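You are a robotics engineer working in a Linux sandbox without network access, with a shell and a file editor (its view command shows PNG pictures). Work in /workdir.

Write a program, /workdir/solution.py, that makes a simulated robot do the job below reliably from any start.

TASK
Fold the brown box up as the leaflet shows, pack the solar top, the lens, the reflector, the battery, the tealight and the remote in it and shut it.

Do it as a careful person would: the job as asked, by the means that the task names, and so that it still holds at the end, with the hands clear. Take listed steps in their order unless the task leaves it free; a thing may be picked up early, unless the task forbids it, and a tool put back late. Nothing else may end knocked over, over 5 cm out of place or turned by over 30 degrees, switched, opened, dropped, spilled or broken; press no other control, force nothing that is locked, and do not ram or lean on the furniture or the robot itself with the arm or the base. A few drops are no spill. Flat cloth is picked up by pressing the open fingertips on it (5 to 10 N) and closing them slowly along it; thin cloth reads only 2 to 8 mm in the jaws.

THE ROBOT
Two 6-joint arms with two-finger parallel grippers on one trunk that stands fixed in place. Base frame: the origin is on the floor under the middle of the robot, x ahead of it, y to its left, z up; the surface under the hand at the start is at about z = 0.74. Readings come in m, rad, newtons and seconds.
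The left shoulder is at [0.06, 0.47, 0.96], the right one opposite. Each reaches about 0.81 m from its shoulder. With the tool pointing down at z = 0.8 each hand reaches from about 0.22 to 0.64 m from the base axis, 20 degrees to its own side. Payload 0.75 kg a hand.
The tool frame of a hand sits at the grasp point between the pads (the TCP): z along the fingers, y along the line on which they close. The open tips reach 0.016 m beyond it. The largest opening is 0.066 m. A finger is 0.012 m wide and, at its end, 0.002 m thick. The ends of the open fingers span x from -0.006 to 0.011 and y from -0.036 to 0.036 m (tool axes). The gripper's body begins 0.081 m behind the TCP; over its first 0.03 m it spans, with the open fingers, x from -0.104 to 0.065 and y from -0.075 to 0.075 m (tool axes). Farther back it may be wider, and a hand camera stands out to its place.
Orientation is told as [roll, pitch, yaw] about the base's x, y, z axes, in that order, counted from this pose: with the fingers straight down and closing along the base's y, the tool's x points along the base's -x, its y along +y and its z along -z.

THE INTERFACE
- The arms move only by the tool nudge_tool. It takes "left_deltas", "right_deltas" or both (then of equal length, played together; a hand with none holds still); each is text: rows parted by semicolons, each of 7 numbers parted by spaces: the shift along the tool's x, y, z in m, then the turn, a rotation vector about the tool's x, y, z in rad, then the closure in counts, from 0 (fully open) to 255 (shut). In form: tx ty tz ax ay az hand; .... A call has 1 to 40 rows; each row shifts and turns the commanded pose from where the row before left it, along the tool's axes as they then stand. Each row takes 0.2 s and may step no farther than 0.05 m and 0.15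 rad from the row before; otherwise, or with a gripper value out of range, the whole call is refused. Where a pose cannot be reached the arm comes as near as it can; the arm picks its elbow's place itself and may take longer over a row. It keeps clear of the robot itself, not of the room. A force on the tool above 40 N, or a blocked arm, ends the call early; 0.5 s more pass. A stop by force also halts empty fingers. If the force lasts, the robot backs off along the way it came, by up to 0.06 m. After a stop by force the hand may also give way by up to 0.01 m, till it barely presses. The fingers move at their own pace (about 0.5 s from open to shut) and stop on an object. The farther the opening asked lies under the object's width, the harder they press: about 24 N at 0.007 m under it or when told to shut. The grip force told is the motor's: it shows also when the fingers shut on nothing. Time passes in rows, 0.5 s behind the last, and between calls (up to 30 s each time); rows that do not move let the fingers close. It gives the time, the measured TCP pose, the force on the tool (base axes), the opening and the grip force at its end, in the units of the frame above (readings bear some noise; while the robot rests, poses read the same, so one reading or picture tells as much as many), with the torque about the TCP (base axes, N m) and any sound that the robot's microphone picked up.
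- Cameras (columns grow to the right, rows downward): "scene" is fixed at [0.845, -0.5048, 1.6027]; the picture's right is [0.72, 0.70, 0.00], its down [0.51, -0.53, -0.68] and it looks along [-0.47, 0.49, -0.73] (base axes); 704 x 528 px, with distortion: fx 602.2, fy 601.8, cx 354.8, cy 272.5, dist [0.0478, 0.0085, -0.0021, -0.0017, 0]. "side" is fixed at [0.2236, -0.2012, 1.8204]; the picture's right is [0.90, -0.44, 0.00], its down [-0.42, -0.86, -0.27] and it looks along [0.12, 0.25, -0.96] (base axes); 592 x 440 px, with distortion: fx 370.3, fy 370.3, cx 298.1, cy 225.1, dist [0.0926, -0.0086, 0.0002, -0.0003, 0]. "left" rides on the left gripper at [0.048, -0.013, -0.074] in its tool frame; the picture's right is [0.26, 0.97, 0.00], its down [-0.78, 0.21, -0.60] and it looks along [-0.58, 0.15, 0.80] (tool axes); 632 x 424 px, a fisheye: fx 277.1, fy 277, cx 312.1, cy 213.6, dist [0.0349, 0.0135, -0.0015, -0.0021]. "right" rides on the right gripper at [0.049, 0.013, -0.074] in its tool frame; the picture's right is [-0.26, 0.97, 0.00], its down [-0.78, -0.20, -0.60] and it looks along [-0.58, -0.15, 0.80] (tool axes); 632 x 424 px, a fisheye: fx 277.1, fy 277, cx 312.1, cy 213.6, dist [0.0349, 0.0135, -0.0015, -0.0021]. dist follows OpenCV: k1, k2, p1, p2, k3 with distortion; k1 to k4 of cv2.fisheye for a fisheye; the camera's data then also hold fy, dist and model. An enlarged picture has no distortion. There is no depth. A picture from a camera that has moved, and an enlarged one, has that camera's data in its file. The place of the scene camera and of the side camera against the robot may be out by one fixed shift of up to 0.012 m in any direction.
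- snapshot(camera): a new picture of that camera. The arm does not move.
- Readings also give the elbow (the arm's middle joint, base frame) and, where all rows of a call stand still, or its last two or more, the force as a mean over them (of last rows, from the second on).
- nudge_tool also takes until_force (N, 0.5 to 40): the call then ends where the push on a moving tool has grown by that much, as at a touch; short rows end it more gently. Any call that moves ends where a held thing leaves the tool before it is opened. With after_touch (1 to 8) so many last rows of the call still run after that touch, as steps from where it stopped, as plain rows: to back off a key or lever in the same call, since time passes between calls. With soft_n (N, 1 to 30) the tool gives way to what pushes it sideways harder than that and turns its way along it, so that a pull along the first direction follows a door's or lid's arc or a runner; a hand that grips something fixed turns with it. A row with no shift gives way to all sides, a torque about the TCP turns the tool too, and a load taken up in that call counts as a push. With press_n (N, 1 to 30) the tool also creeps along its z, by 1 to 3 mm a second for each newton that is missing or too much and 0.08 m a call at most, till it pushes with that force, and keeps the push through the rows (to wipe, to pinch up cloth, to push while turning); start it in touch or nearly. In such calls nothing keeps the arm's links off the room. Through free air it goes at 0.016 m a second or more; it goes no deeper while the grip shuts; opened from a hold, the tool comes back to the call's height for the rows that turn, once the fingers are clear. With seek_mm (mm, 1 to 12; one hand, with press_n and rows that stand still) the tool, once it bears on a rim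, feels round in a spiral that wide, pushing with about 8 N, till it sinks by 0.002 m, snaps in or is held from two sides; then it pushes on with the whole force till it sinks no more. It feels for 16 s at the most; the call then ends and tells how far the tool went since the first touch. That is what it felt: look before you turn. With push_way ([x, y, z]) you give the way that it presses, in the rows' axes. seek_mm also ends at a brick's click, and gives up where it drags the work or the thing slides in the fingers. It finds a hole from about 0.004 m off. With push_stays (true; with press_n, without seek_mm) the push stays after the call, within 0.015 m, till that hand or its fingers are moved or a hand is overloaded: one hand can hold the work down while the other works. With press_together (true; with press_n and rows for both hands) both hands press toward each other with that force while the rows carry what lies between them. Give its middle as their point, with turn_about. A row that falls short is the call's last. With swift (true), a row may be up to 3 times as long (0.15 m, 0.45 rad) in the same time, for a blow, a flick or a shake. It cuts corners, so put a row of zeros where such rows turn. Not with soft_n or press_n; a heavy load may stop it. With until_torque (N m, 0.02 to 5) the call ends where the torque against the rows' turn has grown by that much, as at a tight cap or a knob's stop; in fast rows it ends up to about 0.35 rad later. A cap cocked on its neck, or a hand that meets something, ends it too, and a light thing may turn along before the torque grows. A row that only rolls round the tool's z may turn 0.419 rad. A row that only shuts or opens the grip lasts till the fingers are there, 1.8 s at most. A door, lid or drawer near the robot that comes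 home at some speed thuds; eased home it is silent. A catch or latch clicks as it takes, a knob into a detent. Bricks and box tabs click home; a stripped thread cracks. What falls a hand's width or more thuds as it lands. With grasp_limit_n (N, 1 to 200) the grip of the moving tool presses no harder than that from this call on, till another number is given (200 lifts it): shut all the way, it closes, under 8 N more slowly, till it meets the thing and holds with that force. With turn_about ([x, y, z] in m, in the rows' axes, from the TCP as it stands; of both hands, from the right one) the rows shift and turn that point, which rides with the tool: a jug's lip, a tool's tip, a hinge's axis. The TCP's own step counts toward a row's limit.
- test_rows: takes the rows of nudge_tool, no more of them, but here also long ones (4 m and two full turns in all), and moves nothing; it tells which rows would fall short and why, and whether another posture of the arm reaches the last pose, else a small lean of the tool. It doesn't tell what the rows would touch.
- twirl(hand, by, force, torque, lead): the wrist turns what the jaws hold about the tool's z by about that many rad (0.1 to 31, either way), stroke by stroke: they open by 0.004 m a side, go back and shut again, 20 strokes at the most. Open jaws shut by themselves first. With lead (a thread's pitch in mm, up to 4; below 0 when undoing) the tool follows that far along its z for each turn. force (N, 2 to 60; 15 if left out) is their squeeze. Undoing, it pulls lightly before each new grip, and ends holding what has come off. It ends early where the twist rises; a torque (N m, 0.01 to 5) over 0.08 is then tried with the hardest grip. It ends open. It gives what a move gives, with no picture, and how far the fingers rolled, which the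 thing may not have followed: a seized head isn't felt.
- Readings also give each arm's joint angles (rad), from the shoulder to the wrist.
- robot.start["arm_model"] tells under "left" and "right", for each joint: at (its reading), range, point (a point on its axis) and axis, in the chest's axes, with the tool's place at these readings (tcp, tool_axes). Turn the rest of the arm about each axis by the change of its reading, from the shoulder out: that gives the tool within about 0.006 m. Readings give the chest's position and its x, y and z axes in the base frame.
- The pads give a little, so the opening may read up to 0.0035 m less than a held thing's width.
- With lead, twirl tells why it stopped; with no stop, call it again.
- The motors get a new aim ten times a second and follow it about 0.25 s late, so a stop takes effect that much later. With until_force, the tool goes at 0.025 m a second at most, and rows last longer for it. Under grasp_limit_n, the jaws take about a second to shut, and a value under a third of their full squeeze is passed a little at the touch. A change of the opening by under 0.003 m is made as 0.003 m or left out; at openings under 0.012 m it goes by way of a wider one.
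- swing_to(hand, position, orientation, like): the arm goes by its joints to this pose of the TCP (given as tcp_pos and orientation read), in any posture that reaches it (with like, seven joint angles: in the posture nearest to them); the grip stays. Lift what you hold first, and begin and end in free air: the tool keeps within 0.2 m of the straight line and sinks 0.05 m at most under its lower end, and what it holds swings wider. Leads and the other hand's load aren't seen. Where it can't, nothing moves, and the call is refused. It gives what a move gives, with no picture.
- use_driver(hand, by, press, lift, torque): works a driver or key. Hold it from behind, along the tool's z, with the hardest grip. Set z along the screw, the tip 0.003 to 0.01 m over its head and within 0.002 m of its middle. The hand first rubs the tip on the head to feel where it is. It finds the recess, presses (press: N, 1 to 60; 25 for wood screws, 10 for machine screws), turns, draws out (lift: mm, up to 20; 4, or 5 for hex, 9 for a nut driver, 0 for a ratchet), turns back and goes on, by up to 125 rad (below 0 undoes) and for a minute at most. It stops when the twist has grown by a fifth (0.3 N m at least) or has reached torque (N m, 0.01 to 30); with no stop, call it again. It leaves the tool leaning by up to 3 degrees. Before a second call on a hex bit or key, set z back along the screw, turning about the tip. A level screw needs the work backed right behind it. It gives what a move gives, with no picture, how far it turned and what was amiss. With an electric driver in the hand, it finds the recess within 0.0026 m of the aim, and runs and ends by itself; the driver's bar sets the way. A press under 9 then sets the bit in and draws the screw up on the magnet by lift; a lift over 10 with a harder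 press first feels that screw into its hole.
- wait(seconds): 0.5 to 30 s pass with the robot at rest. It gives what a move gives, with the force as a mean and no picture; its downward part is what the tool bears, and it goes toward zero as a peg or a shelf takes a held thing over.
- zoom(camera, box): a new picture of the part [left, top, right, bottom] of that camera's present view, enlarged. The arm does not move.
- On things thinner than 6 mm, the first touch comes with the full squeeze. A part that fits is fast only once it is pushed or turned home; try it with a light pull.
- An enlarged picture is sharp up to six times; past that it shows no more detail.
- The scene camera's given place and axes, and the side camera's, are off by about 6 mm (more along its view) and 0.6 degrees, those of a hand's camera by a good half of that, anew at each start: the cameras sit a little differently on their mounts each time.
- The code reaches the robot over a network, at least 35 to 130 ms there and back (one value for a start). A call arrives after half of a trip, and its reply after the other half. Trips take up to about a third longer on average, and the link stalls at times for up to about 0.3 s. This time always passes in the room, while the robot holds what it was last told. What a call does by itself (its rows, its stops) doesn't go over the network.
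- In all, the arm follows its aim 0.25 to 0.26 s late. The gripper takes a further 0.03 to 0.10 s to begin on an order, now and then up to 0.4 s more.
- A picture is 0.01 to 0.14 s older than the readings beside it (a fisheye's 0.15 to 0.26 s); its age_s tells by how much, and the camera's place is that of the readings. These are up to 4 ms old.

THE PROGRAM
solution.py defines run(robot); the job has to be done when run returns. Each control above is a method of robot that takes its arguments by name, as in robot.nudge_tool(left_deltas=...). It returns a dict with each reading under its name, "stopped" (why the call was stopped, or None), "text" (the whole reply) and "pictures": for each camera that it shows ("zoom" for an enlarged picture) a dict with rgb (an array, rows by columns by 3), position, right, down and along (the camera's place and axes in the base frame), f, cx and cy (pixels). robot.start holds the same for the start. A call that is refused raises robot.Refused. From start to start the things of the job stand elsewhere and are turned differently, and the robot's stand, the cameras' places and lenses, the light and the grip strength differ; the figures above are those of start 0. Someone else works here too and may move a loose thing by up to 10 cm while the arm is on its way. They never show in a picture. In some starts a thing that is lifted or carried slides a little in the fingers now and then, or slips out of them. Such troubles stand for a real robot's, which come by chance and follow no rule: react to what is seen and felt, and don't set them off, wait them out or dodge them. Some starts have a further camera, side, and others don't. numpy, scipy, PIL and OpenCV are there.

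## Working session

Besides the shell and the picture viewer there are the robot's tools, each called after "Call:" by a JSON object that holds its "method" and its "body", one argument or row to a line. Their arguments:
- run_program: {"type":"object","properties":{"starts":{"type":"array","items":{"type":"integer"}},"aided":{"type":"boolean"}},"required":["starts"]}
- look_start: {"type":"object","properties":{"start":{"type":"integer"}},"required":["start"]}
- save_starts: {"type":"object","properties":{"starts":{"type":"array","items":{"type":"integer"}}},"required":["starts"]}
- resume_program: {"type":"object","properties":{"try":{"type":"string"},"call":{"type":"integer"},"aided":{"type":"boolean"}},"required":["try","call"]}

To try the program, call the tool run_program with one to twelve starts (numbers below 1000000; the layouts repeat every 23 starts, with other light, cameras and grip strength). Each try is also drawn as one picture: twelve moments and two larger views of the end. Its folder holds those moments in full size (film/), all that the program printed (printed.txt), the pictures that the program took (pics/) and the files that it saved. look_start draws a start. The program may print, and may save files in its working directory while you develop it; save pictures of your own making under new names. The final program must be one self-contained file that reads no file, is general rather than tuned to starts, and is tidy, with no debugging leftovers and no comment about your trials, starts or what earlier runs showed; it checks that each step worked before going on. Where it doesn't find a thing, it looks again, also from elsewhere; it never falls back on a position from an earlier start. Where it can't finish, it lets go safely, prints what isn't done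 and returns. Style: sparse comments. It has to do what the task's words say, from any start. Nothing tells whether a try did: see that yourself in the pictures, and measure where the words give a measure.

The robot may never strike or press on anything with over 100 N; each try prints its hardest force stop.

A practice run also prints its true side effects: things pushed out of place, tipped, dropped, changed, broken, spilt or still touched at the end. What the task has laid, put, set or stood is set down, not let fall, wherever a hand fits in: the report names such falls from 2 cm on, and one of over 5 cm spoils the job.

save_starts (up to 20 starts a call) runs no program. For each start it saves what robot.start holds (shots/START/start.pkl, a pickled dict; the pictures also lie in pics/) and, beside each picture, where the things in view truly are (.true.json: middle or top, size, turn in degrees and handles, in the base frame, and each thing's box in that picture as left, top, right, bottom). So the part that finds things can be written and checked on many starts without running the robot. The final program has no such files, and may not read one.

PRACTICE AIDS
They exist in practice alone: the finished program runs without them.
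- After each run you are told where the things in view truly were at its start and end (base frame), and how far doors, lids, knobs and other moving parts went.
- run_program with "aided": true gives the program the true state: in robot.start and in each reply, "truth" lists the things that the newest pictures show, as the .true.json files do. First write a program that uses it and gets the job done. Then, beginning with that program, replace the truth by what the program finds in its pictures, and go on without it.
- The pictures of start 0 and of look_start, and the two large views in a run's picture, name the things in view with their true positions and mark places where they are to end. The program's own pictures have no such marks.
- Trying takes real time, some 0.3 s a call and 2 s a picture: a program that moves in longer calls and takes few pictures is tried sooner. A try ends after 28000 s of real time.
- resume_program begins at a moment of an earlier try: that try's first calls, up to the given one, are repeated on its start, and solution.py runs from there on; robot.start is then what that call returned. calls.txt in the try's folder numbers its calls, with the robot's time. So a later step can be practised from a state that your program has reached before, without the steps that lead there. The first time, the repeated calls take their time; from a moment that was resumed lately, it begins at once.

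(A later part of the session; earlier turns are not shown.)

Call:
{"method": "run_program", "body": {
  "starts": [103,106,107,109,112,113,118,119,121,122],
  "aided": true
}}

```text
start 103: the program ran to its end; ended at 1759 s after 828 calls; force stops 0; side effects: none; picture: runs/080_start103/film.png
truly, at the start (base frame, m): brown box middle [0.449, -0.04, 0.741], turned -160.0 degrees; solar top middle [0.374, 0.242, 0.75], turned 1.0 degrees; brown box inside top [0.449, -0.041, 0.743], turned -160.0 degrees; lens middle [0.371, 0.324, 0.751], turned 13.0 degrees; reflector middle [0.459, 0.262, 0.752], turned -3.0 degrees; battery middle [0.444, 0.36, 0.748], turned -7.0 degrees; tealight middle [0.564, 0.19, 0.753], turned -6.0 degrees; remote middle [0.562, 0.337, 0.748], turned -11.0 degrees; brown box right front ear middle [0.284, 0.041, 0.741], turned to -0.0 degrees (shut 90.0, open 0.0); brown box right side middle [0.329, -0.083, 0.741], turned to 0.0 degrees (shut 90.0, open 0.0); brown box front wall middle [0.403, 0.085, 0.741], turned to -0.0 degrees (shut 90.0, open 0.0); brown box wall top middle [0.394, 0.112, 0.741], turned to -0.0 degrees (shut 90.0, open 0.0); brown box inner wall middle [0.384, 0.138, 0.741], turned to 0.0 degrees (shut 90.0, open 0.0); brown box left front ear middle [0.523, 0.128, 0.741], turned to -0.0 degrees (shut 90.0, open 0.0); brown box right back ear middle [0.375, -0.207, 0.741], turned to 0.0 degrees (shut 90.0, open 0.0); brown box left side middle [0.568, 0.004, 0.741], turned to 0.0 degrees (shut 90.0, open 0.0)
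truly, at the end (base frame, m): brown box middle [0.4, 0.202, 0.741], turned -179.0 degrees; solar top middle [0.439, 0.142, 0.753], turned -29.0 degrees; brown box inside top [0.4, 0.201, 0.743], turned -179.0 degrees; lens middle [0.362, 0.142, 0.754], turned -17.0 degrees; reflector middle [0.441, 0.199, 0.755], turned -32.0 degrees; battery middle [0.361, 0.201, 0.751], turned -89.0 degrees; tealight middle [0.361, 0.256, 0.756], turned -35.0 degrees; remote middle [0.44, 0.259, 0.751], turned -89.0 degrees; brown box right front ear middle [0.326, 0.305, 0.767], turned to 89.6 degrees (shut 90.0, open 0.0); brown box right side middle [0.298, 0.201, 0.767], turned to 90.2 degrees (shut 90.0, open 0.0); brown box right lid wing middle [0.305, 0.197, 0.772], turned to 95.0 degrees (shut 90.0, open 0.0); brown box wall top middle [0.398, 0.306, 0.793], turned to 88.6 degrees (shut 90.0, open 0.0); brown box lid flap middle [0.399, 0.298, 0.77], turned to 87.0 degrees (shut 90.0, open 0.0); brown box inner wall middle [0.399, 0.302, 0.768], turned to 90.6 degrees (shut 90.0, open 0.0); brown box front wall middle [0.398, 0.309, 0.767], turned to 89.4 degrees (shut 90.0, open 0.0); brown box lid middle [0.4, 0.195, 0.792], turned to 92.7 degrees (shut 90.0, open 0.0)
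truly, parts that move: brown box right front ear turns from 90 (shut) to 0 (open) degrees: -0 at the start, -61.1 to 154.9 on the way, 89.6 at the end; brown box right side turns from 90 (shut) to 0 (open) degrees: 0 at the start, -0.1 to 155.4 on the way, 90.2 at the end; brown box front wall turns from 90 (shut) to 0 (open) degrees: -0 at the start, -0.1 to 91 on the way, 89.4 at the end; brown box wall top turns from 90 (shut) to 0 (open) degrees: -0 at the start, -0 to 97.8 on the way, 88.6 at the end; brown box inner wall turns from 90 (shut) to 0 (open) degrees: 0 at the start, -0.1 to 110.5 on the way, 90.6 at the end; brown box left front ear turns from 90 (shut) to 0 (open) degrees: -0 at the start, -28.7 to 152.2 on the way, 89.6 at the end; brown box right back ear turns from 90 (shut) to 0 (open) degrees: 0 at the start, -61.1 to 157.7 on the way, 89.5 at the end; brown box left side turns from 90 (shut) to 0 (open) degrees: 0 at the start, -0.1 to 147 on the way, 89.2 at the end
DONE

start 106: the program ran to its end; ended at 1705 s after 794 calls; force stops 1, the hardest at 40 N; side effects: none; picture: runs/080_start106/film.png
truly, at the start (base frame, m): brown box middle [0.416, -0.064, 0.741], turned 174.0 degrees; solar top middle [0.357, 0.218, 0.75], turned -3.0 degrees; brown box inside top [0.415, -0.065, 0.743], turned 174.0 degrees; lens middle [0.341, 0.322, 0.751], turned -23.0 degrees; reflector middle [0.449, 0.211, 0.752], turned -23.0 degrees; battery middle [0.442, 0.337, 0.748], turned 18.0 degrees; tealight middle [0.519, 0.215, 0.753], turned 7.0 degrees; remote middle [0.642, 0.23, 0.748], turned -4.0 degrees; brown box right side middle [0.289, -0.049, 0.741], turned to 0.0 degrees (shut 90.0, open 0.0); brown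 box right front ear middle [0.304, 0.082, 0.741], turned to -0.0 degrees (shut 90.0, open 0.0); brown box front wall middle [0.43, 0.068, 0.741], turned to -0.0 degrees (shut 90.0, open 0.0); brown box right back ear middle [0.275, -0.18, 0.741], turned to 0.0 degrees (shut 90.0, open 0.0); brown box wall top middle [0.434, 0.096, 0.741], turned to -0.0 degrees (shut 90.0, open 0.0); brown box inner wall middle [0.437, 0.125, 0.741], turned to 0.0 degrees (shut 90.0, open 0.0); brown box back wall middle [0.401, -0.195, 0.741], turned to -0.0 degrees (shut 90.0, open 0.0); stock carton middle [0.485, 0.645, 0.765], turned -91.0 degrees
truly, at the end (base frame, m): brown box middle [0.405, 0.199, 0.741], turned 180.0 degrees; solar top middle [0.444, 0.136, 0.753], turned -19.0 degrees; brown box inside top [0.405, 0.197, 0.743], turned 180.0 degrees; lens middle [0.368, 0.136, 0.754], turned -54.0 degrees; reflector middle [0.448, 0.192, 0.755], turned -69.0 degrees; battery middle [0.367, 0.197, 0.751], turned 90.0 degrees; tealight middle [0.368, 0.251, 0.756], turned -39.0 degrees; remote middle [0.445, 0.25, 0.751], turned -91.0 degrees; brown box right front ear middle [0.333, 0.302, 0.767], turned to 89.6 degrees (shut 90.0, open 0.0); brown box right side middle [0.304, 0.199, 0.767], turned to 89.9 degrees (shut 90.0, open 0.0); brown box right lid wing middle [0.31, 0.195, 0.772], turned to 94.8 degrees (shut 90.0, open 0.0); brown box wall top middle [0.406, 0.302, 0.793], turned to 87.1 degrees (shut 90.0, open 0.0); brown box lid flap middle [0.406, 0.294, 0.771], turned to 87.2 degrees (shut 90.0, open 0.0); brown box inner wall middle [0.406, 0.298, 0.768], turned to 92.1 degrees (shut 90.0, open 0.0); brown box front wall middle [0.406, 0.306, 0.767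], turned to 89.4 degrees (shut 90.0, open 0.0); brown box lid middle [0.405, 0.192, 0.792], turned to 92.5 degrees (shut 90.0, open 0.0)
truly, parts that move: brown box right side turns from 90 (shut) to 0 (open) degrees: 0 at the start, -0.1 to 152.4 on the way, 89.9 at the end; brown box right front ear turns from 90 (shut) to 0 (open) degrees: -0 at the start, -50.7 to 156.4 on the way, 89.6 at the end; brown box front wall turns from 90 (shut) to 0 (open) degrees: -0 at the start, -0.1 to 91.1 on the way, 89.4 at the end; brown box right back ear turns from 90 (shut) to 0 (open) degrees: 0 at the start, -50.6 to 154.2 on the way, 89.5 at the end; brown box wall top turns from 90 (shut) to 0 (open) degrees: -0 at the start, -0 to 97.7 on the way, 87.1 at the end; brown box inner wall turns from 90 (shut) to 0 (open) degrees: 0 at the start, 0 to 110.2 on the way, 92.1 at the end; brown box back wall turns from 90 (shut) to 0 (open) degrees: -0 at the start, -3.1 to 90.5 on the way, 87.6 at the end; brown box lid turns from 90 (shut) to 0 (open) degrees: 0 at the start, -5.2 to 92.5 on the way, 92.5 at the end
DONE

start 107: the program ran to its end; ended at 1759 s after 815 calls; force stops 0; side effects: none; picture: runs/080_start107/film.png
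truly, at the start (base frame, m): brown box middle [0.478, 0.006, 0.741], turned 165.0 degrees; solar top middle [0.34, 0.224, 0.75], turned -26.0 degrees; brown box inside top [0.478, 0.004, 0.743], turned 165.0 degrees; lens middle [0.344, 0.304, 0.751], turned 9.0 degrees; reflector middle [0.421, 0.277, 0.752], turned 16.0 degrees; battery middle [0.445, 0.345, 0.748], turned 6.0 degrees; tealight middle [0.522, 0.266, 0.753], turned -15.0 degrees; remote middle [0.535, 0.35, 0.748], turned 33.0 degrees; brown box right back ear middle [0.321, -0.087, 0.741], turned to 0.0 degrees (shut 90.0, open 0.0); brown box right side middle [0.355, 0.04, 0.741], turned to 0.0 degrees (shut 90.0, open 0.0); brown box back wall middle [0.443, -0.122, 0.741], turned to -0.0 degrees (shut 90.0, open 0.0); brown box right lid wing middle [0.295, -0.216, 0.741], turned to 0.0 degrees (shut 90.0, open 0.0); brown box right front ear middle [0.391, 0.167, 0.741], turned to -0.0 degrees (shut 90.0, open 0.0); brown box lid middle [0.409, -0.244, 0.741], turned to 0.0 degrees (shut 90.0, open 0.0); brown box front wall middle [0.513, 0.133, 0.741], turned to -0.0 degrees (shut 90.0, open 0.0); brown box left back ear middle [0.565, -0.155, 0.741], turned to 0.0 degrees (shut 90.0, open 0.0)
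truly, at the end (base frame, m): brown box middle [0.408, 0.194, 0.741], turned 179.0 degrees; solar top middle [0.448, 0.135, 0.753], turned -42.0 degrees; brown box inside top [0.408, 0.193, 0.743], turned 179.0 degrees; lens middle [0.367, 0.135, 0.754], turned -21.0 degrees; reflector middle [0.447, 0.187, 0.755], turned 0.0 degrees; battery middle [0.371, 0.196, 0.751], turned -90.0 degrees; tealight middle [0.369, 0.246, 0.756], turned -61.0 degrees; remote middle [0.449, 0.247, 0.751], turned -90.0 degrees; brown box right front ear middle [0.337, 0.299, 0.767], turned to 89.6 degrees (shut 90.0, open 0.0); brown box right lid wing middle [0.312, 0.192, 0.772], turned to 94.6 degrees (shut 90.0, open 0.0); brown box right side middle [0.306, 0.196, 0.767], turned to 90.0 degrees (shut 90.0, open 0.0); brown box wall top middle [0.409, 0.298, 0.793], turned to 87.3 degrees (shut 90.0, open 0.0); brown box lid flap middle [0.409, 0.29, 0.772], turned to 87.3 degrees (shut 90.0, open 0.0); brown box inner wall middle [0.409, 0.294, 0.768], turned to 91.9 degrees (shut 90.0, open 0.0); brown box lid middle [0.408, 0.187, 0.793], turned to 92.4 degrees (shut 90.0, open 0.0); brown box front wall middle [0.409, 0.301, 0.767], turned to 89.4 degrees (shut 90.0, open 0.0)
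truly, parts that move: brown box right back ear turns from 90 (shut) to 0 (open) degrees: 0 at the start, -57.5 to 153.3 on the way, 89.5 at the end; brown box right side turns from 90 (shut) to 0 (open) degrees: 0 at the start, -0.1 to 154.6 on the way, 90 at the end; brown box back wall turns from 90 (shut) to 0 (open) degrees: -0 at the start, -3.1 to 90.5 on the way, 87.5 at the end; brown box right lid wing turns from 90 (shut) to 0 (open) degrees: 0 at the start, 0 to 172 on the way, 94.6 at the end; brown box right front ear turns from 90 (shut) to 0 (open) degrees: -0 at the start, -57.6 to 154.6 on the way, 89.6 at the end; brown box lid turns from 90 (shut) to 0 (open) degrees: 0 at the start, -5.2 to 92.4 on the way, 92.4 at the end; brown box front wall turns from 90 (shut) to 0 (open) degrees: -0 at the start, -0.1 to 90.6 on the way, 89.4 at the end; brown box left back ear turns from 90 (shut) to 0 (open) degrees: 0 at the start, -68.2 to 152.4 on the way, 89.5 at the end
DONE

start 109: the program ran to its end; ended at 1713 s after 817 calls; force stops 0; side effects: none; picture: runs/080_start109/film.png
truly, at the start (base frame, m): brown box middle [0.39, -0.06, 0.741], turned -154.0 degrees; solar top middle [0.317, 0.252, 0.75], turned -1.0 degrees; brown box inside top [0.391, -0.062, 0.743], turned -154.0 degrees; lens middle [0.291, 0.403, 0.751], turned -30.0 degrees; reflector middle [0.481, 0.204, 0.752], turned -30.0 degrees; battery middle [0.4, 0.375, 0.748], turned -4.0 degrees; tealight middle [0.468, 0.363, 0.753], turned -13.0 degrees; remote middle [0.555, 0.349, 0.748], turned -1.0 degrees; brown box right front ear middle [0.218, 0.003, 0.741], turned to -0.0 degrees (shut 90.0, open 0.0); brown box front wall middle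 [0.332, 0.059, 0.741], turned to -0.0 degrees (shut 90.0, open 0.0); brown box wall top middle [0.319, 0.084, 0.741], turned to -0.0 degrees (shut 90.0, open 0.0); brown box inner wall middle [0.307, 0.11, 0.741], turned to 0.0 degrees (shut 90.0, open 0.0); brown box right side middle [0.276, -0.116, 0.741], turned to 0.0 degrees (shut 90.0, open 0.0); brown box left front ear middle [0.446, 0.114, 0.741], turned to -0.0 degrees (shut 90.0, open 0.0); brown box left side middle [0.504, -0.005, 0.741], turned to 0.0 degrees (shut 90.0, open 0.0); brown box right back ear middle [0.333, -0.234, 0.741], turned to 0.0 degrees (shut 90.0, open 0.0)
truly, at the end (base frame, m): brown box middle [0.415, 0.19, 0.741], turned 179.0 degrees; solar top middle [0.455, 0.13, 0.753], turned 12.0 degrees; brown box inside top [0.415, 0.188, 0.743], turned 179.0 degrees; lens middle [0.375, 0.132, 0.754], turned -167.0 degrees; reflector middle [0.457, 0.188, 0.755], turned -46.0 degrees; battery middle [0.374, 0.194, 0.751], turned -91.0 degrees; tealight middle [0.377, 0.248, 0.756], turned -59.0 degrees; remote middle [0.455, 0.246, 0.751], turned -91.0 degrees; brown box right side middle [0.314, 0.192, 0.767], turned to 90.4 degrees (shut 90.0, open 0.0); brown box right front ear middle [0.346, 0.295, 0.767], turned to 89.6 degrees (shut 90.0, open 0.0); brown box right lid wing middle [0.32, 0.188, 0.771], turned to 94.1 degrees (shut 90.0, open 0.0); brown box wall top middle [0.418, 0.294, 0.793], turned to 87.6 degrees (shut 90.0, open 0.0); brown box lid flap middle [0.417, 0.285, 0.768], turned to 86.6 degrees (shut 90.0, open 0.0); brown box inner wall middle [0.418, 0.29, 0.768], turned to 91.6 degrees (shut 90.0, open 0.0); brown box lid middle [0.415, 0.183, 0.791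], turned to 93.2 degrees (shut 90.0, open 0.0); brown box front wall middle [0.418, 0.297, 0.767], turned to 89.4 degrees (shut 90.0, open 0.0)
truly, parts that move: brown box right front ear turns from 90 (shut) to 0 (open) degrees: -0 at the start, -71.5 to 157.7 on the way, 89.6 at the end; brown box front wall turns from 90 (shut) to 0 (open) degrees: -0 at the start, -0.1 to 91 on the way, 89.4 at the end; brown box wall top turns from 90 (shut) to 0 (open) degrees: -0 at the start, -0 to 98.3 on the way, 87.6 at the end; brown box inner wall turns from 90 (shut) to 0 (open) degrees: 0 at the start, -0.1 to 110.1 on the way, 91.6 at the end; brown box right side turns from 90 (shut) to 0 (open) degrees: 0 at the start, -0.1 to 158.8 on the way, 90.4 at the end; brown box left front ear turns from 90 (shut) to 0 (open) degrees: -0 at the start, -41.3 to 155.5 on the way, 89.6 at the end; brown box left side turns from 90 (shut) to 0 (open) degrees: 0 at the start, 0 to 150 on the way, 89.4 at the end; brown box right back ear turns from 90 (shut) to 0 (open) degrees: 0 at the start, -71.4 to 154.4 on the way, 89.6 at the end
DONE

start 112: the program ran to its end; ended at 1729 s after 800 calls; force stops 0; side effects: none; picture: runs/080_start112/film.png
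truly, at the start (base frame, m): brown box middle [0.433, -0.095, 0.741], turned 167.0 degrees; solar top middle [0.335, 0.221, 0.75], turned 26.0 degrees; brown box inside top [0.432, -0.097, 0.743], turned 167.0 degrees; lens middle [0.365, 0.314, 0.751], turned 1.0 degrees; reflector middle [0.485, 0.199, 0.752], turned 24.0 degrees; battery middle [0.445, 0.293, 0.748], turned -27.0 degrees; tealight middle [0.559, 0.229, 0.753], turned 34.0 degrees; remote middle [0.471, 0.384, 0.748], turned 10.0 degrees; brown box right side middle [0.309, -0.068, 0.741], turned to 0.0 degrees (shut 90.0, open 0.0); brown box right front ear middle [0.338, 0.062, 0.741], turned to -0.0 degrees (shut 90.0, open 0.0); brown box right back ear middle [0.28, -0.196, 0.741], turned to 0.0 degrees (shut 90.0, open 0.0); brown box front wall middle [0.462, 0.034, 0.741], turned to -0.0 degrees (shut 90.0, open 0.0); brown box wall top middle [0.468, 0.062, 0.741], turned to -0.0 degrees (shut 90.0, open 0.0); brown box inner wall middle [0.474, 0.09, 0.741], turned to 0.0 degrees (shut 90.0, open 0.0); brown box back wall middle [0.404, -0.224, 0.741], turned to -0.0 degrees (shut 90.0, open 0.0); stock carton middle [0.485, 0.645, 0.765], turned -91.0 degrees
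truly, at the end (base frame, m): brown box middle [0.405, 0.195, 0.741], turned 177.0 degrees; solar top middle [0.443, 0.134, 0.753], turned 8.0 degrees; lens middle [0.366, 0.14, 0.754], turned -32.0 degrees; reflector middle [0.448, 0.186, 0.755], turned 6.0 degrees; battery middle [0.367, 0.2, 0.751], turned -93.0 degrees; tealight middle [0.37, 0.251, 0.756], turned -14.0 degrees; remote middle [0.45, 0.249, 0.751], turned -92.0 degrees; brown box right side middle [0.304, 0.201, 0.767], turned to 90.0 degrees (shut 90.0, open 0.0); brown box right lid wing middle [0.31, 0.197, 0.772], turned to 94.7 degrees (shut 90.0, open 0.0); brown box wall top middle [0.411, 0.299, 0.793], turned to 89.4 degrees (shut 90.0, open 0.0); brown box lid middle [0.405, 0.188, 0.792], turned to 92.7 degrees (shut 90.0, open 0.0); brown box lid flap middle [0.41, 0.291, 0.77], turned to 87.0 degrees (shut 90.0, open 0.0); brown box inner wall middle [0.411, 0.295, 0.768], turned to 89.8 degrees (shut 90.0, open 0.0); brown box front wall middle [0.411, 0.302, 0.767], turned to 89.4 degrees (shut 90.0, open 0.0); brown box right back ear middle [0.327, 0.096, 0.767], turned to 89.5 degrees (shut 90.0, open 0.0); brown box left front ear middle [0.483, 0.295, 0.767], turned to 89.6 degrees (shut 90.0, open 0.0)
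truly, parts that move: brown box right side turns from 90 (shut) to 0 (open) degrees: 0 at the start, 0 to 153.5 on the way, 90 at the end; brown box right front ear turns from 90 (shut) to 0 (open) degrees: -0 at the start, -54.6 to 155.5 on the way, 89.6 at the end; brown box right back ear turns from 90 (shut) to 0 (open) degrees: 0 at the start, -54.5 to 154.4 on the way, 89.5 at the end; brown box front wall turns from 90 (shut) to 0 (open) degrees: -0 at the start, -0.1 to 90.7 on the way, 89.4 at the end; brown box wall top turns from 90 (shut) to 0 (open) degrees: -0 at the start, -0 to 98.3 on the way, 89.4 at the end; brown box inner wall turns from 90 (shut) to 0 (open) degrees: 0 at the start, 0 to 110.7 on the way, 89.8 at the end; brown box back wall turns from 90 (shut) to 0 (open) degrees: -0 at the start, -3.1 to 90.5 on the way, 87.6 at the end; brown box lid turns from 90 (shut) to 0 (open) degrees: 0 at the start, -5.7 to 92.7 on the way, 92.7 at the end
DONE

start 113: the program ran to its end; ended at 204 s after 105 calls; force stops 0; side effects: none; picture: runs/080_start113/film.png
truly, at the start (base frame, m): brown box middle [0.412, -0.072, 0.741], turned -167.0 degrees; solar top middle [0.313, 0.221, 0.75], turned 11.0 degrees; brown box inside top [0.413, -0.074, 0.743], turned -167.0 degrees; lens middle [0.338, 0.363, 0.751], turned 26.0 degrees; reflector middle [0.406, 0.254, 0.752], turned 40.0 degrees; battery middle [0.443, 0.38, 0.748], turned 11.0 degrees; tealight middle [0.555, 0.27, 0.753], turned 35.0 degrees; remote middle [0.528, 0.387, 0.748], turned 20.0 degrees; brown box right front ear middle [0.259, 0.029, 0.741], turned to -0.0 degrees (shut 90.0, open 0.0); brown box front wall middle [0.383, 0.057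, 0.741], turned to -0.0 degrees (shut 90.0, open 0.0); brown box wall top middle [0.377, 0.085, 0.741], turned to -0.0 degrees (shut 90.0, open 0.0); brown box right side middle [0.288, -0.1, 0.741], turned to 0.0 degrees (shut 90.0, open 0.0); brown box inner wall middle [0.371, 0.113, 0.741], turned to 0.0 degrees (shut 90.0, open 0.0); brown box left front ear middle [0.507, 0.085, 0.741], turned to -0.0 degrees (shut 90.0, open 0.0); brown box right back ear middle [0.317, -0.228, 0.741], turned to 0.0 degrees (shut 90.0, open 0.0); brown box left side middle [0.536, -0.044, 0.741], turned to 0.0 degrees (shut 90.0, open 0.0)
truly, at the end (base frame, m): brown box middle [0.412, -0.072, 0.741], turned -167.0 degrees; solar top middle [0.313, 0.221, 0.75], turned 11.0 degrees; brown box inside top [0.413, -0.074, 0.743], turned -167.0 degrees; lens middle [0.338, 0.363, 0.751], turned 26.0 degrees; reflector middle [0.406, 0.254, 0.752], turned 40.0 degrees; battery middle [0.443, 0.38, 0.748], turned 11.0 degrees; tealight middle [0.555, 0.27, 0.753], turned 35.0 degrees; remote middle [0.528, 0.387, 0.748], turned 20.0 degrees; brown box right lid wing middle [0.355, -0.354, 0.741], turned to 0.0 degrees (shut 90.0, open 0.0); brown box right back ear middle [0.317, -0.228, 0.741], turned to 0.0 degrees (shut 90.0, open 0.0); brown box lid middle [0.469, -0.325, 0.741], turned to 0.0 degrees (shut 90.0, open 0.0); brown box lid flap middle [0.496, -0.445, 0.741], turned to 0.0 degrees (shut 90.0, open 0.0); brown box back wall middle [0.441, -0.201, 0.741], turned to -0.0 degrees (shut 90.0, open 0.0); brown box left lid wing middle [0.584, -0.303, 0.741], turned to 0.0 degrees (shut 90.0, open 0.0); brown box inner wall middle [0.371, 0.113, 0.741], turned to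 0.0 degrees (shut 90.0, open 0.0); brown box right side middle [0.288, -0.1, 0.741], turned to 0.0 degrees (shut 90.0, open 0.0)
truly, parts that move: brown box right front ear turns from 90 (shut) to 0 (open) degrees: -0 at the start, -0 to -0 on the way, -0 at the end; brown box front wall turns from 90 (shut) to 0 (open) degrees: -0 at the start, -0 to -0 on the way, -0 at the end; brown box wall top turns from 90 (shut) to 0 (open) degrees: -0 at the start, -0 to -0 on the way, -0 at the end; brown box right side turns from 90 (shut) to 0 (open) degrees: 0 at the start, 0 to 0 on the way, 0 at the end; brown box inner wall turns from 90 (shut) to 0 (open) degrees: 0 at the start, 0 to 0 on the way, 0 at the end; brown box left front ear turns from 90 (shut) to 0 (open) degrees: -0 at the start, -0 to -0 on the way, -0 at the end; brown box right back ear turns from 90 (shut) to 0 (open) degrees: 0 at the start, 0 to 0 on the way, 0 at the end; brown box left side turns from 90 (shut) to 0 (open) degrees: 0 at the start, 0 to 0 on the way, 0 at the end
FAILED : Trouble('the blank is not to be seen')

start 118: the program ran to its end; ended at 1707 s after 807 calls; force stops 0; side effects: none; picture: runs/080_start118/film.png
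truly, at the start (base frame, m): brown box middle [0.403, -0.064, 0.741], turned -177.0 degrees; solar top middle [0.312, 0.228, 0.75], turned -22.0 degrees; brown box inside top [0.403, -0.066, 0.743], turned -177.0 degrees; lens middle [0.35, 0.311, 0.751], turned 19.0 degrees; reflector middle [0.471, 0.265, 0.752], turned -4.0 degrees; battery middle [0.436, 0.352, 0.748], turned -3.0 degrees; tealight middle [0.536, 0.235, 0.753], turned -18.0 degrees; remote middle [0.564, 0.397, 0.748], turned 53.0 degrees; brown box right side middle [0.276, -0.071, 0.741], turned to 0.0 degrees (shut 90.0, open 0.0); brown box right front ear middle [0.27, 0.062, 0.741], turned to -0.0 degrees (shut 90.0, open 0.0); brown box front wall middle [0.397, 0.068, 0.741], turned to -0.0 degrees (shut 90.0, open 0.0); brown box wall top middle [0.395, 0.097, 0.741], turned to -0.0 degrees (shut 90.0, open 0.0); brown box right back ear middle [0.283, -0.202, 0.741], turned to 0.0 degrees (shut 90.0, open 0.0); brown box inner wall middle [0.394, 0.125, 0.741], turned to 0.0 degrees (shut 90.0, open 0.0); brown box back wall middle [0.41, -0.196, 0.741], turned to -0.0 degrees (shut 90.0, open 0.0); brown box left side middle [0.53, -0.058, 0.741], turned to 0.0 degrees (shut 90.0, open 0.0)
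truly, at the end (base frame, m): brown box middle [0.406, 0.191, 0.741], turned 179.0 degrees; solar top middle [0.445, 0.13, 0.753], turned -23.0 degrees; lens middle [0.365, 0.13, 0.754], turned -12.0 degrees; reflector middle [0.448, 0.184, 0.755], turned -35.0 degrees; battery middle [0.366, 0.193, 0.751], turned -91.0 degrees; tealight middle [0.369, 0.25, 0.756], turned -63.0 degrees; remote middle [0.448, 0.246, 0.751], turned -91.0 degrees; brown box right front ear middle [0.336, 0.296, 0.767], turned to 89.6 degrees (shut 90.0, open 0.0); brown box right side middle [0.305, 0.193, 0.767], turned to 90.2 degrees (shut 90.0, open 0.0); brown box right lid wing middle [0.311, 0.189, 0.771], turned to 93.6 degrees (shut 90.0, open 0.0); brown box wall top middle [0.408, 0.295, 0.792], turned to 93.6 degrees (shut 90.0, open 0.0); brown box lid flap middle [0.408, 0.287, 0.77], turned to 86.8 degrees (shut 90.0, open 0.0); brown box lid middle [0.406, 0.184, 0.792], turned to 92.9 degrees (shut 90.0, open 0.0); brown box inner wall middle [0.408, 0.291, 0.767], turned to 85.6 degrees (shut 90.0, open 0.0); brown box front wall middle [0.408, 0.298, 0.767], turned to 89.5 degrees (shut 90.0, open 0.0); brown box right back ear middle [0.332, 0.089, 0.767], turned to 89.5 degrees (shut 90.0, open 0.0)
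truly, parts that move: brown box right side turns from 90 (shut) to 0 (open) degrees: 0 at the start, -0.1 to 158.1 on the way, 90.2 at the end; brown box right front ear turns from 90 (shut) to 0 (open) degrees: -0 at the start, -69.1 to 157.7 on the way, 89.6 at the end; brown box front wall turns from 90 (shut) to 0 (open) degrees: -0 at the start, -0.1 to 90.7 on the way, 89.5 at the end; brown box wall top turns from 90 (shut) to 0 (open) degrees: -0 at the start, -0 to 98.2 on the way, 93.6 at the end; brown box right back ear turns from 90 (shut) to 0 (open) degrees: 0 at the start, -69 to 155.6 on the way, 89.5 at the end; brown box inner wall turns from 90 (shut) to 0 (open) degrees: 0 at the start, 0 to 110.4 on the way, 85.6 at the end; brown box back wall turns from 90 (shut) to 0 (open) degrees: -0 at the start, -3.1 to 90.5 on the way, 87.6 at the end; brown box left side turns from 90 (shut) to 0 (open) degrees: 0 at the start, 0 to 158.5 on the way, 90.2 at the end
DONE

start 119: the program ran to its end; ended at 1816 s after 836 calls; force stops 1, the hardest at 40 N; side effects: none; picture: runs/080_start119/film.png
truly, at the start (base frame, m): brown box middle [0.381, -0.029, 0.741], turned 173.0 degrees; solar top middle [0.349, 0.234, 0.75], turned -2.0 degrees; brown box inside top [0.381, -0.031, 0.743], turned 173.0 degrees; lens middle [0.334, 0.333, 0.751], turned 40.0 degrees; reflector middle [0.468, 0.237, 0.752], turned -1.0 degrees; battery middle [0.45, 0.347, 0.748], turned -2.0 degrees; tealight middle [0.568, 0.197, 0.753], turned 24.0 degrees; remote middle [0.603, 0.297, 0.748], turned 49.0 degrees; brown box right side middle [0.255, -0.013, 0.741], turned to 0.0 degrees (shut 90.0, open 0.0); brown box right front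 ear middle [0.272, 0.118, 0.741], turned to -0.0 degrees (shut 90.0, open 0.0); brown box front wall middle [0.398, 0.102, 0.741], turned to -0.0 degrees (shut 90.0, open 0.0); brown box wall top middle [0.401, 0.131, 0.741], turned to -0.0 degrees (shut 90.0, open 0.0); brown box right back ear middle [0.238, -0.144, 0.741], turned to 0.0 degrees (shut 90.0, open 0.0); brown box inner wall middle [0.405, 0.159, 0.741], turned to 0.0 degrees (shut 90.0, open 0.0); brown box back wall middle [0.364, -0.161, 0.741], turned to -0.0 degrees (shut 90.0, open 0.0); brown box left side middle [0.507, -0.045, 0.741], turned to 0.0 degrees (shut 90.0, open 0.0)
truly, at the end (base frame, m): brown box middle [0.398, 0.203, 0.741], turned 178.0 degrees; solar top middle [0.438, 0.142, 0.753], turned -18.0 degrees; brown box inside top [0.397, 0.201, 0.743], turned 178.0 degrees; lens middle [0.355, 0.144, 0.754], turned -7.0 degrees; reflector middle [0.435, 0.198, 0.755], turned -18.0 degrees; battery middle [0.36, 0.205, 0.751], turned -94.0 degrees; tealight middle [0.358, 0.256, 0.756], turned -8.0 degrees; remote middle [0.439, 0.259, 0.751], turned -91.0 degrees; brown box right side middle [0.296, 0.206, 0.767], turned to 90.3 degrees (shut 90.0, open 0.0); brown box right front ear middle [0.328, 0.308, 0.767], turned to 89.6 degrees (shut 90.0, open 0.0); brown box right lid wing middle [0.303, 0.202, 0.77], turned to 96.3 degrees (shut 90.0, open 0.0); brown box wall top middle [0.4, 0.306, 0.793], turned to 87.4 degrees (shut 90.0, open 0.0); brown box lid flap middle [0.4, 0.298, 0.768], turned to 86.4 degrees (shut 90.0, open 0.0); brown box inner wall middle [0.4, 0.303, 0.768], turned to 91.8 degrees (shut 90.0, open 0.0); brown box lid middle [0.397, 0.196, 0.791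], turned to 93.4 degrees (shut 90.0, open 0.0); brown box front wall middle [0.401, 0.31, 0.767], turned to 89.4 degrees (shut 90.0, open 0.0)
truly, parts that move: brown box right side turns from 90 (shut) to 0 (open) degrees: 0 at the start, -0.1 to 158.4 on the way, 90.3 at the end; brown box right front ear turns from 90 (shut) to 0 (open) degrees: -0 at the start, -70.2 to 155.5 on the way, 89.6 at the end; brown box front wall turns from 90 (shut) to 0 (open) degrees: -0 at the start, -0.1 to 91 on the way, 89.4 at the end; brown box wall top turns from 90 (shut) to 0 (open) degrees: -0 at the start, -0 to 98.2 on the way, 87.4 at the end; brown box right back ear turns from 90 (shut) to 0 (open) degrees: 0 at the start, -70.1 to 151.7 on the way, 89.5 at the end; brown box inner wall turns from 90 (shut) to 0 (open) degrees: 0 at the start, 0 to 110.4 on the way, 91.8 at the end; brown box back wall turns from 90 (shut) to 0 (open) degrees: -0 at the start, -3.2 to 90.5 on the way, 87.6 at the end; brown box left side turns from 90 (shut) to 0 (open) degrees: 0 at the start, 0 to 157.4 on the way, 90.4 at the end
DONE

start 121: the program ran to its end; ended at 1702 s after 779 calls; force stops 0; side effects: none; picture: runs/080_start121/film.png
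truly, at the start (base frame, m): brown box middle [0.434, -0.053, 0.741], turned -154.0 degrees; solar top middle [0.353, 0.225, 0.75], turned 29.0 degrees; brown box inside top [0.435, -0.054, 0.743], turned -154.0 degrees; lens middle [0.348, 0.354, 0.751], turned 23.0 degrees; reflector middle [0.466, 0.218, 0.752], turned 12.0 degrees; battery middle [0.453, 0.402, 0.748], turned 21.0 degrees; tealight middle [0.535, 0.268, 0.753], turned -5.0 degrees; remote middle [0.545, 0.345, 0.748], turned 27.0 degrees; brown box right front ear middle [0.262, 0.01, 0.741], turned to -0.0 degrees (shut 90.0, open 0.0); brown box front wall middle [0.376, 0.066, 0.741], turned to -0.0 degrees (shut 90.0, open 0.0); brown box wall top middle [0.364, 0.092, 0.741], turned to -0.0 degrees (shut 90.0, open 0.0); brown box right side middle [0.32, -0.109, 0.741], turned to 0.0 degrees (shut 90.0, open 0.0); brown box inner wall middle [0.351, 0.118, 0.741], turned to 0.0 degrees (shut 90.0, open 0.0); brown box left front ear middle [0.49, 0.122, 0.741], turned to -0.0 degrees (shut 90.0, open 0.0); brown box right back ear middle [0.378, -0.227, 0.741], turned to 0.0 degrees (shut 90.0, open 0.0); brown box left side middle [0.549, 0.003, 0.741], turned to 0.0 degrees (shut 90.0, open 0.0)
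truly, at the end (base frame, m): brown box middle [0.407, 0.199, 0.741], turned 179.0 degrees; solar top middle [0.446, 0.138, 0.753], turned 28.0 degrees; brown box inside top [0.407, 0.198, 0.743], turned 179.0 degrees; lens middle [0.367, 0.138, 0.754], turned -24.0 degrees; reflector middle [0.448, 0.194, 0.755], turned -3.0 degrees; battery middle [0.367, 0.197, 0.751], turned -93.0 degrees; tealight middle [0.368, 0.252, 0.756], turned -51.0 degrees; remote middle [0.448, 0.255, 0.751], turned -91.0 degrees; brown box right side middle [0.305, 0.2, 0.767], turned to 90.2 degrees (shut 90.0, open 0.0); brown box right lid wing middle [0.313, 0.197, 0.773], turned to 99.0 degrees (shut 90.0, open 0.0); brown box wall top middle [0.408, 0.303, 0.793], turned to 89.1 degrees (shut 90.0, open 0.0); brown box lid flap middle [0.408, 0.295, 0.772], turned to 87.3 degrees (shut 90.0, open 0.0); brown box inner wall middle [0.408, 0.299, 0.768], turned to 90.1 degrees (shut 90.0, open 0.0); brown box lid middle [0.407, 0.192, 0.793], turned to 92.3 degrees (shut 90.0, open 0.0); brown box front wall middle [0.408, 0.306, 0.767], turned to 89.4 degrees (shut 90.0, open 0.0); brown box right back ear middle [0.333, 0.097, 0.767], turned to 89.5 degrees (shut 90.0, open 0.0)
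truly, parts that move: brown box right front ear turns from 90 (shut) to 0 (open) degrees: -0 at the start, -72.2 to 156.3 on the way, 89.6 at the end; brown box front wall turns from 90 (shut) to 0 (open) degrees: -0 at the start, -0.1 to 90.8 on the way, 89.4 at the end; brown box wall top turns from 90 (shut) to 0 (open) degrees: -0 at the start, -0 to 98.3 on the way, 89.1 at the end; brown box right side turns from 90 (shut) to 0 (open) degrees: 0 at the start, -0.1 to 159 on the way, 90.2 at the end; brown box inner wall turns from 90 (shut) to 0 (open) degrees: 0 at the start, 0 to 109.7 on the way, 90.1 at the end; brown box left front ear turns from 90 (shut) to 0 (open) degrees: -0 at the start, -68.4 to 158 on the way, 89.6 at the end; brown box right back ear turns from 90 (shut) to 0 (open) degrees: 0 at the start, -72.2 to 155.7 on the way, 89.5 at the end; brown box left side turns from 90 (shut) to 0 (open) degrees: 0 at the start, 0 to 157.8 on the way, 90.3 at the end
DONE

start 122: the program ran to its end; ended at 1814 s after 851 calls; force stops 2, the hardest at 40 N; side effects: none; picture: runs/080_start122/film.png
truly, at the start (base frame, m): brown box middle [0.462, -0.051, 0.741], turned -179.0 degrees; solar top middle [0.328, 0.237, 0.75], turned 12.0 degrees; brown box inside top [0.462, -0.053, 0.743], turned -179.0 degrees; lens middle [0.311, 0.319, 0.751], turned 13.0 degrees; reflector middle [0.423, 0.219, 0.752], turned 0.0 degrees; battery middle [0.46, 0.361, 0.748], turned 7.0 degrees; tealight middle [0.532, 0.234, 0.753], turned 45.0 degrees; remote middle [0.632, 0.242, 0.748], turned 14.0 degrees; brown box right side middle [0.335, -0.054, 0.741], turned to 0.0 degrees (shut 90.0, open 0.0); brown box right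 front ear middle [0.332, 0.079, 0.741], turned to -0.0 degrees (shut 90.0, open 0.0); brown box right back ear middle [0.337, -0.185, 0.741], turned to 0.0 degrees (shut 90.0, open 0.0); brown box front wall middle [0.459, 0.081, 0.741], turned to -0.0 degrees (shut 90.0, open 0.0); brown box wall top middle [0.459, 0.11, 0.741], turned to -0.0 degrees (shut 90.0, open 0.0); brown box inner wall middle [0.458, 0.138, 0.741], turned to 0.0 degrees (shut 90.0, open 0.0); brown box back wall middle [0.464, -0.184, 0.741], turned to -0.0 degrees (shut 90.0, open 0.0); stock carton middle [0.485, 0.645, 0.765], turned -91.0 degrees
truly, at the end (base frame, m): brown box middle [0.411, 0.198, 0.741], turned 178.0 degrees; solar top middle [0.451, 0.135, 0.753], turned 10.0 degrees; brown box inside top [0.411, 0.197, 0.743], turned 178.0 degrees; lens middle [0.371, 0.136, 0.754], turned -35.0 degrees; reflector middle [0.452, 0.19, 0.755], turned -47.0 degrees; battery middle [0.374, 0.198, 0.751], turned -93.0 degrees; tealight middle [0.375, 0.251, 0.756], turned -1.0 degrees; remote middle [0.456, 0.25, 0.751], turned -93.0 degrees; brown box right side middle [0.31, 0.201, 0.767], turned to 90.2 degrees (shut 90.0, open 0.0); brown box right lid wing middle [0.316, 0.198, 0.772], turned to 94.4 degrees (shut 90.0, open 0.0); brown box right front ear middle [0.342, 0.304, 0.767], turned to 89.6 degrees (shut 90.0, open 0.0); brown box wall top middle [0.414, 0.302, 0.793], turned to 88.9 degrees (shut 90.0, open 0.0); brown box lid flap middle [0.414, 0.294, 0.77], turned to 87.0 degrees (shut 90.0, open 0.0); brown box lid middle [0.411, 0.191, 0.792], turned to 92.7 degrees (shut 90.0, open 0.0); brown box inner wall middle [0.414, 0.298, 0.768], turned to 90.3 degrees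 (shut 90.0, open 0.0); brown box front wall middle [0.415, 0.305, 0.767], turned to 89.4 degrees (shut 90.0, open 0.0)
truly, parts that move: brown box right side turns from 90 (shut) to 0 (open) degrees: 0 at the start, 0 to 157.9 on the way, 90.2 at the end; brown box right front ear turns from 90 (shut) to 0 (open) degrees: -0 at the start, -69 to 156.8 on the way, 89.6 at the end; brown box right back ear turns from 90 (shut) to 0 (open) degrees: 0 at the start, -69 to 158.5 on the way, 89.5 at the end; brown box front wall turns from 90 (shut) to 0 (open) degrees: -0 at the start, -0.1 to 90.9 on the way, 89.4 at the end; brown box wall top turns from 90 (shut) to 0 (open) degrees: -0 at the start, -0 to 97.7 on the way, 88.9 at the end; brown box inner wall turns from 90 (shut) to 0 (open) degrees: 0 at the start, -0.1 to 109.3 on the way, 90.3 at the end; brown box back wall turns from 90 (shut) to 0 (open) degrees: -0 at the start, -3.2 to 90.5 on the way, 87.6 at the end; brown box right lid wing turns from 90 (shut) to 0 (open) degrees: 0 at the start, 0 to 170.1 on the way, 94.4 at the end
DONE
```

```bash
cd /workdir && cp bak/final_1300.py solution.py; grep -v TEXT runs/080_start113/verbose.txt | head -36 | tr '\n' ';'; echo; for s in 103 106 107 109 112 118 119 121 122; do grep -E '^(left|right) [0-9]+ ' runs/080_start$s/verbose.txt | awk '{printf "%s/%s ",$2,$3}'; echo; done; for s in 106 119 122; do awk '/^##/{t=$0} /^stopped/{print t, $0}' runs/080_start$s/verbose.txt | grep -v 'left the tool' | cut -c1-220; done
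```

```text
resync left [-0. -0. -0.  0. -0. -0.];resync right [-0. -0. -0.  0. -0. -0.];left 162 0.04 [411.8 -70.7];left 161 0.38 [411.1 -69. ];left 148 0.6 [408.3 -72.1];left 131 0.77 [411.6 -76.1];left 191 0.81 [411.1 -73.8];left 209 0.82 [410.6 -72.7];left 212 0.9 [411.6 -74.7];left 141 0.98 [411.6 -74.5];right 59 1.2 [446.9 -93.9];right 140 6.33 [408.4 -81.1];right 55 7.85 [437.2 -67.1];right 80 9.42 [418.7 -69.8];right 138 11.28 [428.1 -71.7];right 135 11.11 [451.5 -42.6];right 159 12.09 [452.6 -47.5];right 163 16.81 [430.7 -57. ];left 161 0.03 [419.6 -63.6];left 154 0.32 [419.2 -63.5];left 156 0.33 [417.4 -66.1];left 145 0.52 [420.4 -69.5];left 187 0.58 [420.1 -68.7];left 208 0.62 [419.5 -67.2];left 210 0.66 [419.4 -67.8];left 147 0.76 [419.7 -68. ];right 61 1.39 [ 355.2 -109.6];right 37 1.39 [ 355.2 -109.6];right 140 4.79 [405.1 -72.7];right 158 5.1 [417.  -68.8];right 93 5.02 [419.2 -67.1];right 141 4.91 [419.1 -66.7];right 121 4.82 [417.5 -67.1];right 121 4.68 [417.8 -67.3];Traceback (most recent call last):;  File "solution.py", line 1709, in guarded;
196/0.02 167/0.24 196/0.8 189/0.92 165/0.91 218/0.96 197/0.97 159/0.96 159/0.91 123/0.87 192/0.85 183/0.83 107/0.81 152/0.8 152/0.8 160/0.78 
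169/0.04 152/0.15 147/0.51 146/0.66 165/0.88 204/0.9 208/0.89 124/0.92 128/0.87 124/0.83 143/0.83 179/0.83 97/0.85 160/0.84 125/0.82 128/0.82 
177/0.07 157/0.43 202/0.39 195/0.53 133/0.5 176/0.53 192/0.7 167/0.69 153/0.65 135/0.61 208/0.6 178/0.62 128/0.63 174/0.67 161/0.66 156/0.68 
187/0.02 183/0.21 173/0.53 190/0.6 174/0.7 215/0.76 176/1.03 136/1.05 138/0.99 126/0.95 147/0.92 126/0.88 92/0.87 143/0.88 123/0.86 99/0.85 
200/0.02 165/0.5 164/0.79 152/0.78 193/0.85 213/0.82 227/0.79 127/0.77 125/0.73 112/0.69 149/0.67 144/0.68 92/0.69 147/0.7 130/0.71 125/0.7 
156/0.05 153/0.18 153/0.48 146/0.64 176/0.8 201/0.91 206/0.86 119/0.84 131/0.79 118/0.76 149/0.75 147/0.73 91/0.72 139/0.71 126/0.7 107/0.71 
133/0.1 154/0.17 137/0.62 111/0.72 147/0.74 181/0.88 173/0.85 74/1.03 128/0.97 115/0.92 108/0.94 131/0.92 112/0.89 153/0.9 121/0.87 96/0.87 
191/0.01 169/0.18 196/0.84 180/0.85 180/0.84 214/0.83 188/0.95 163/1.0 156/0.94 124/0.9 179/0.87 177/0.85 105/0.84 150/0.82 138/0.81 160/0.8 
76/0.43 107/7.06 100/9.2 188/13.43 95/20.98 199/25.16 207/24.23 142/23.8 137/22.45 120/21.29 189/20.3 155/19.44 103/18.68 136/18.0 139/17.39 135/16.84 177/0.09 171/0.24 205/0.44 189/0.76 162/0.83 205/0.89 221/0.85 143/0.94 137/0.89 119/0.85 188/0.82 155/0.8 100/0.8 134/0.79 137/0.78 134/0.8 
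## creasing the far wing 0 call 558 stopped: stopped in row 18 (left hand): the force on the tool passed its limit at 40 N (the readings are from after the stop); the commanded pose is now the measured one
## creasing the far wing 0 call 582 stopped: stopped in row 3 (left hand): the force on the tool passed its limit at 40 N (the readings are from after the stop); the commanded pose is now the measured one
## folding the near side up 0 call 249 stopped: stopped in row 3 (right hand): the force on the tool passed its limit at 40 N (the readings are from after the stop); the commanded pose is now the measured one
## folding the near side up 0 call 249 stopped: stopped in row 8 (right hand): the force on the tool passed its limit at 40 N (the readings are from after the stop); the commanded pose is now the measured one
```

```bash
cd /workdir && grep -n "^def \|^class " dev/a_vis.py dev/a_wtrack.py; sed -n '/^def sight_blank/,/^def zzz/p' dev/a_vis.py
```

```text
dev/a_vis.py:3:class View:
dev/a_vis.py:55:def sample(image, uv):
dev/a_vis.py:65:def outline(step=.006):
dev/a_vis.py:79:def sight_blank(view, T, spans=(30, 25, 20, 12, 6, 3, 3)):
dev/a_vis.py:110:def whitener(information):
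dev/a_vis.py:115:def calibrate(arms, sightings, B, guess):
dev/a_wtrack.py:6:class Panel:
dev/a_wtrack.py:21:def box_panels():
dev/a_wtrack.py:49:def lineage(name):
dev/a_wtrack.py:53:def panel_poses(B, angles):
dev/a_wtrack.py:60:def first_hit(poses, eye, points, owners):
dev/a_wtrack.py:71:def contour(view, poses, hidden=()):
dev/a_wtrack.py:92:def find_edges(view, points, across, free, span):
dev/a_wtrack.py:108:def agreement(views, B, angles, hidden):
dev/a_wtrack.py:119:def search_box(views, B, angles, hidden, reach, turns, step=.015):
dev/a_wtrack.py:136:def fit_box(views, B, angles, hidden=(), spans=(.016, .012, .008, .005, .003, .003)):
dev/a_wtrack.py:172:def shapes(crease, moved):
dev/a_wtrack.py:182:def track(views, B, angles, moved, doubtful=()):
def sight_blank(view, T, spans=(30, 25, 20, 12, 6, 3, 3)):
    """The camera's pose against the flat blank, from the guess T, with its information matrix and the count of rim points that fit."""
    rgb = view.rgb.astype(np.float32)
    brown, grey = cv2.GaussianBlur(rgb[..., 0] - rgb[..., 2], (0, 0), .7), rgb.mean(2)
    rim, outward = outline()
    for span in spans:
        uv = view.project(rim, T)
        along = view.project(rim + 1e-4 * np.cross(Z, outward), T) - uv
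        normal = along[:, ::-1] * [1, -1] / np.linalg.norm(along, axis=1)[:, None]
        normal *= np.sign((normal * (view.project(rim + 1e-4 * outward, T) - uv)).sum(1))[:, None]
        s = np.arange(-span - 4, span + 4.01, .5)
        line = uv[:, None] + s[None, :, None] * normal[:, None]
        b, g = sample(brown, line), sample(grey, line)
        drop = (b[:, 6:-10] - b[:, 10:-6]) * (g[:, 16:] > .6 * g[:, :-16])
        i, k = np.arange(len(uv)), np.clip(drop.argmax(1), 1, drop.shape[1] - 2)
        before, peak, after = drop[i, k - 1], drop[i, k], drop[i, k + 1]
        found = s[8 + k] + .5 * np.clip(.5 * (before - after) / np.minimum(before - 2 * peak + after, -1e-6), -1, 1)
        ok = (peak > 12) & view.inside(uv)
        target = (uv + found[:, None] * normal)[ok]

        def misses(T):
            return ((view.project(rim[ok], T) - target) * normal[ok]).sum(1)

        for _ in range(5):
            r = misses(T)
            J = np.array([(misses(T @ from_vector(e * 1e-5)) - r) / 1e-5 for e in np.eye(6)]).T
            weighted = J.T / (1 + (r / max(span / 6, .5)) ** 2)
            T = T @ from_vector(-np.linalg.solve(weighted @ J + np.diag([10] * 3 + [.3] * 3) * span ** 2, weighted @ r))
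    return T, weighted @ J, int((abs(r) < 1).sum())


def whitener(information):
    spread = inv(information + np.eye(6)) + np.diag([.0004 ** 2] * 3 + [.002 ** 2] * 3)
    return np.linalg.cholesky(inv(spread)).T


def calibrate(arms, sightings, B, guess):
    """Fits the blank's place and each arm's joint offsets, mount and camera mount to (arm, joints, camera pose, whitener) sightings."""
    spread = np.r_[[.035] * 6, [.008] * 3, [.005] * 3, [.003] * 3, [.006] * 3]

    def place(x):
        return B @ shift(.03 * x[:2], 0) @ turn(Z, 4 * x[2])

    def misses(x):
        for arm, v in zip(arms, x[3:].reshape(2, -1) * spread):
            arm.offsets = v[:6]
            arm.mount = shift(arm.shoulder) @ from_vector(v[6:12]) @ shift(-arm.shoulder)
            arm.eye = arm.first_eye @ from_vector(v[12:])
        blank = place(x)
        return np.concatenate([W @ to_vector(inv(blank @ T) @ arm.true(q) @ arm.eye) for arm, q, T, W in sightings] + [x])

    x = least_squares(misses, guess, loss='soft_l1', f_scale=2, ftol=1e-4).x
    return x, place(x), np.sqrt(np.mean(misses(x)[:-len(x)] ** 2))
```

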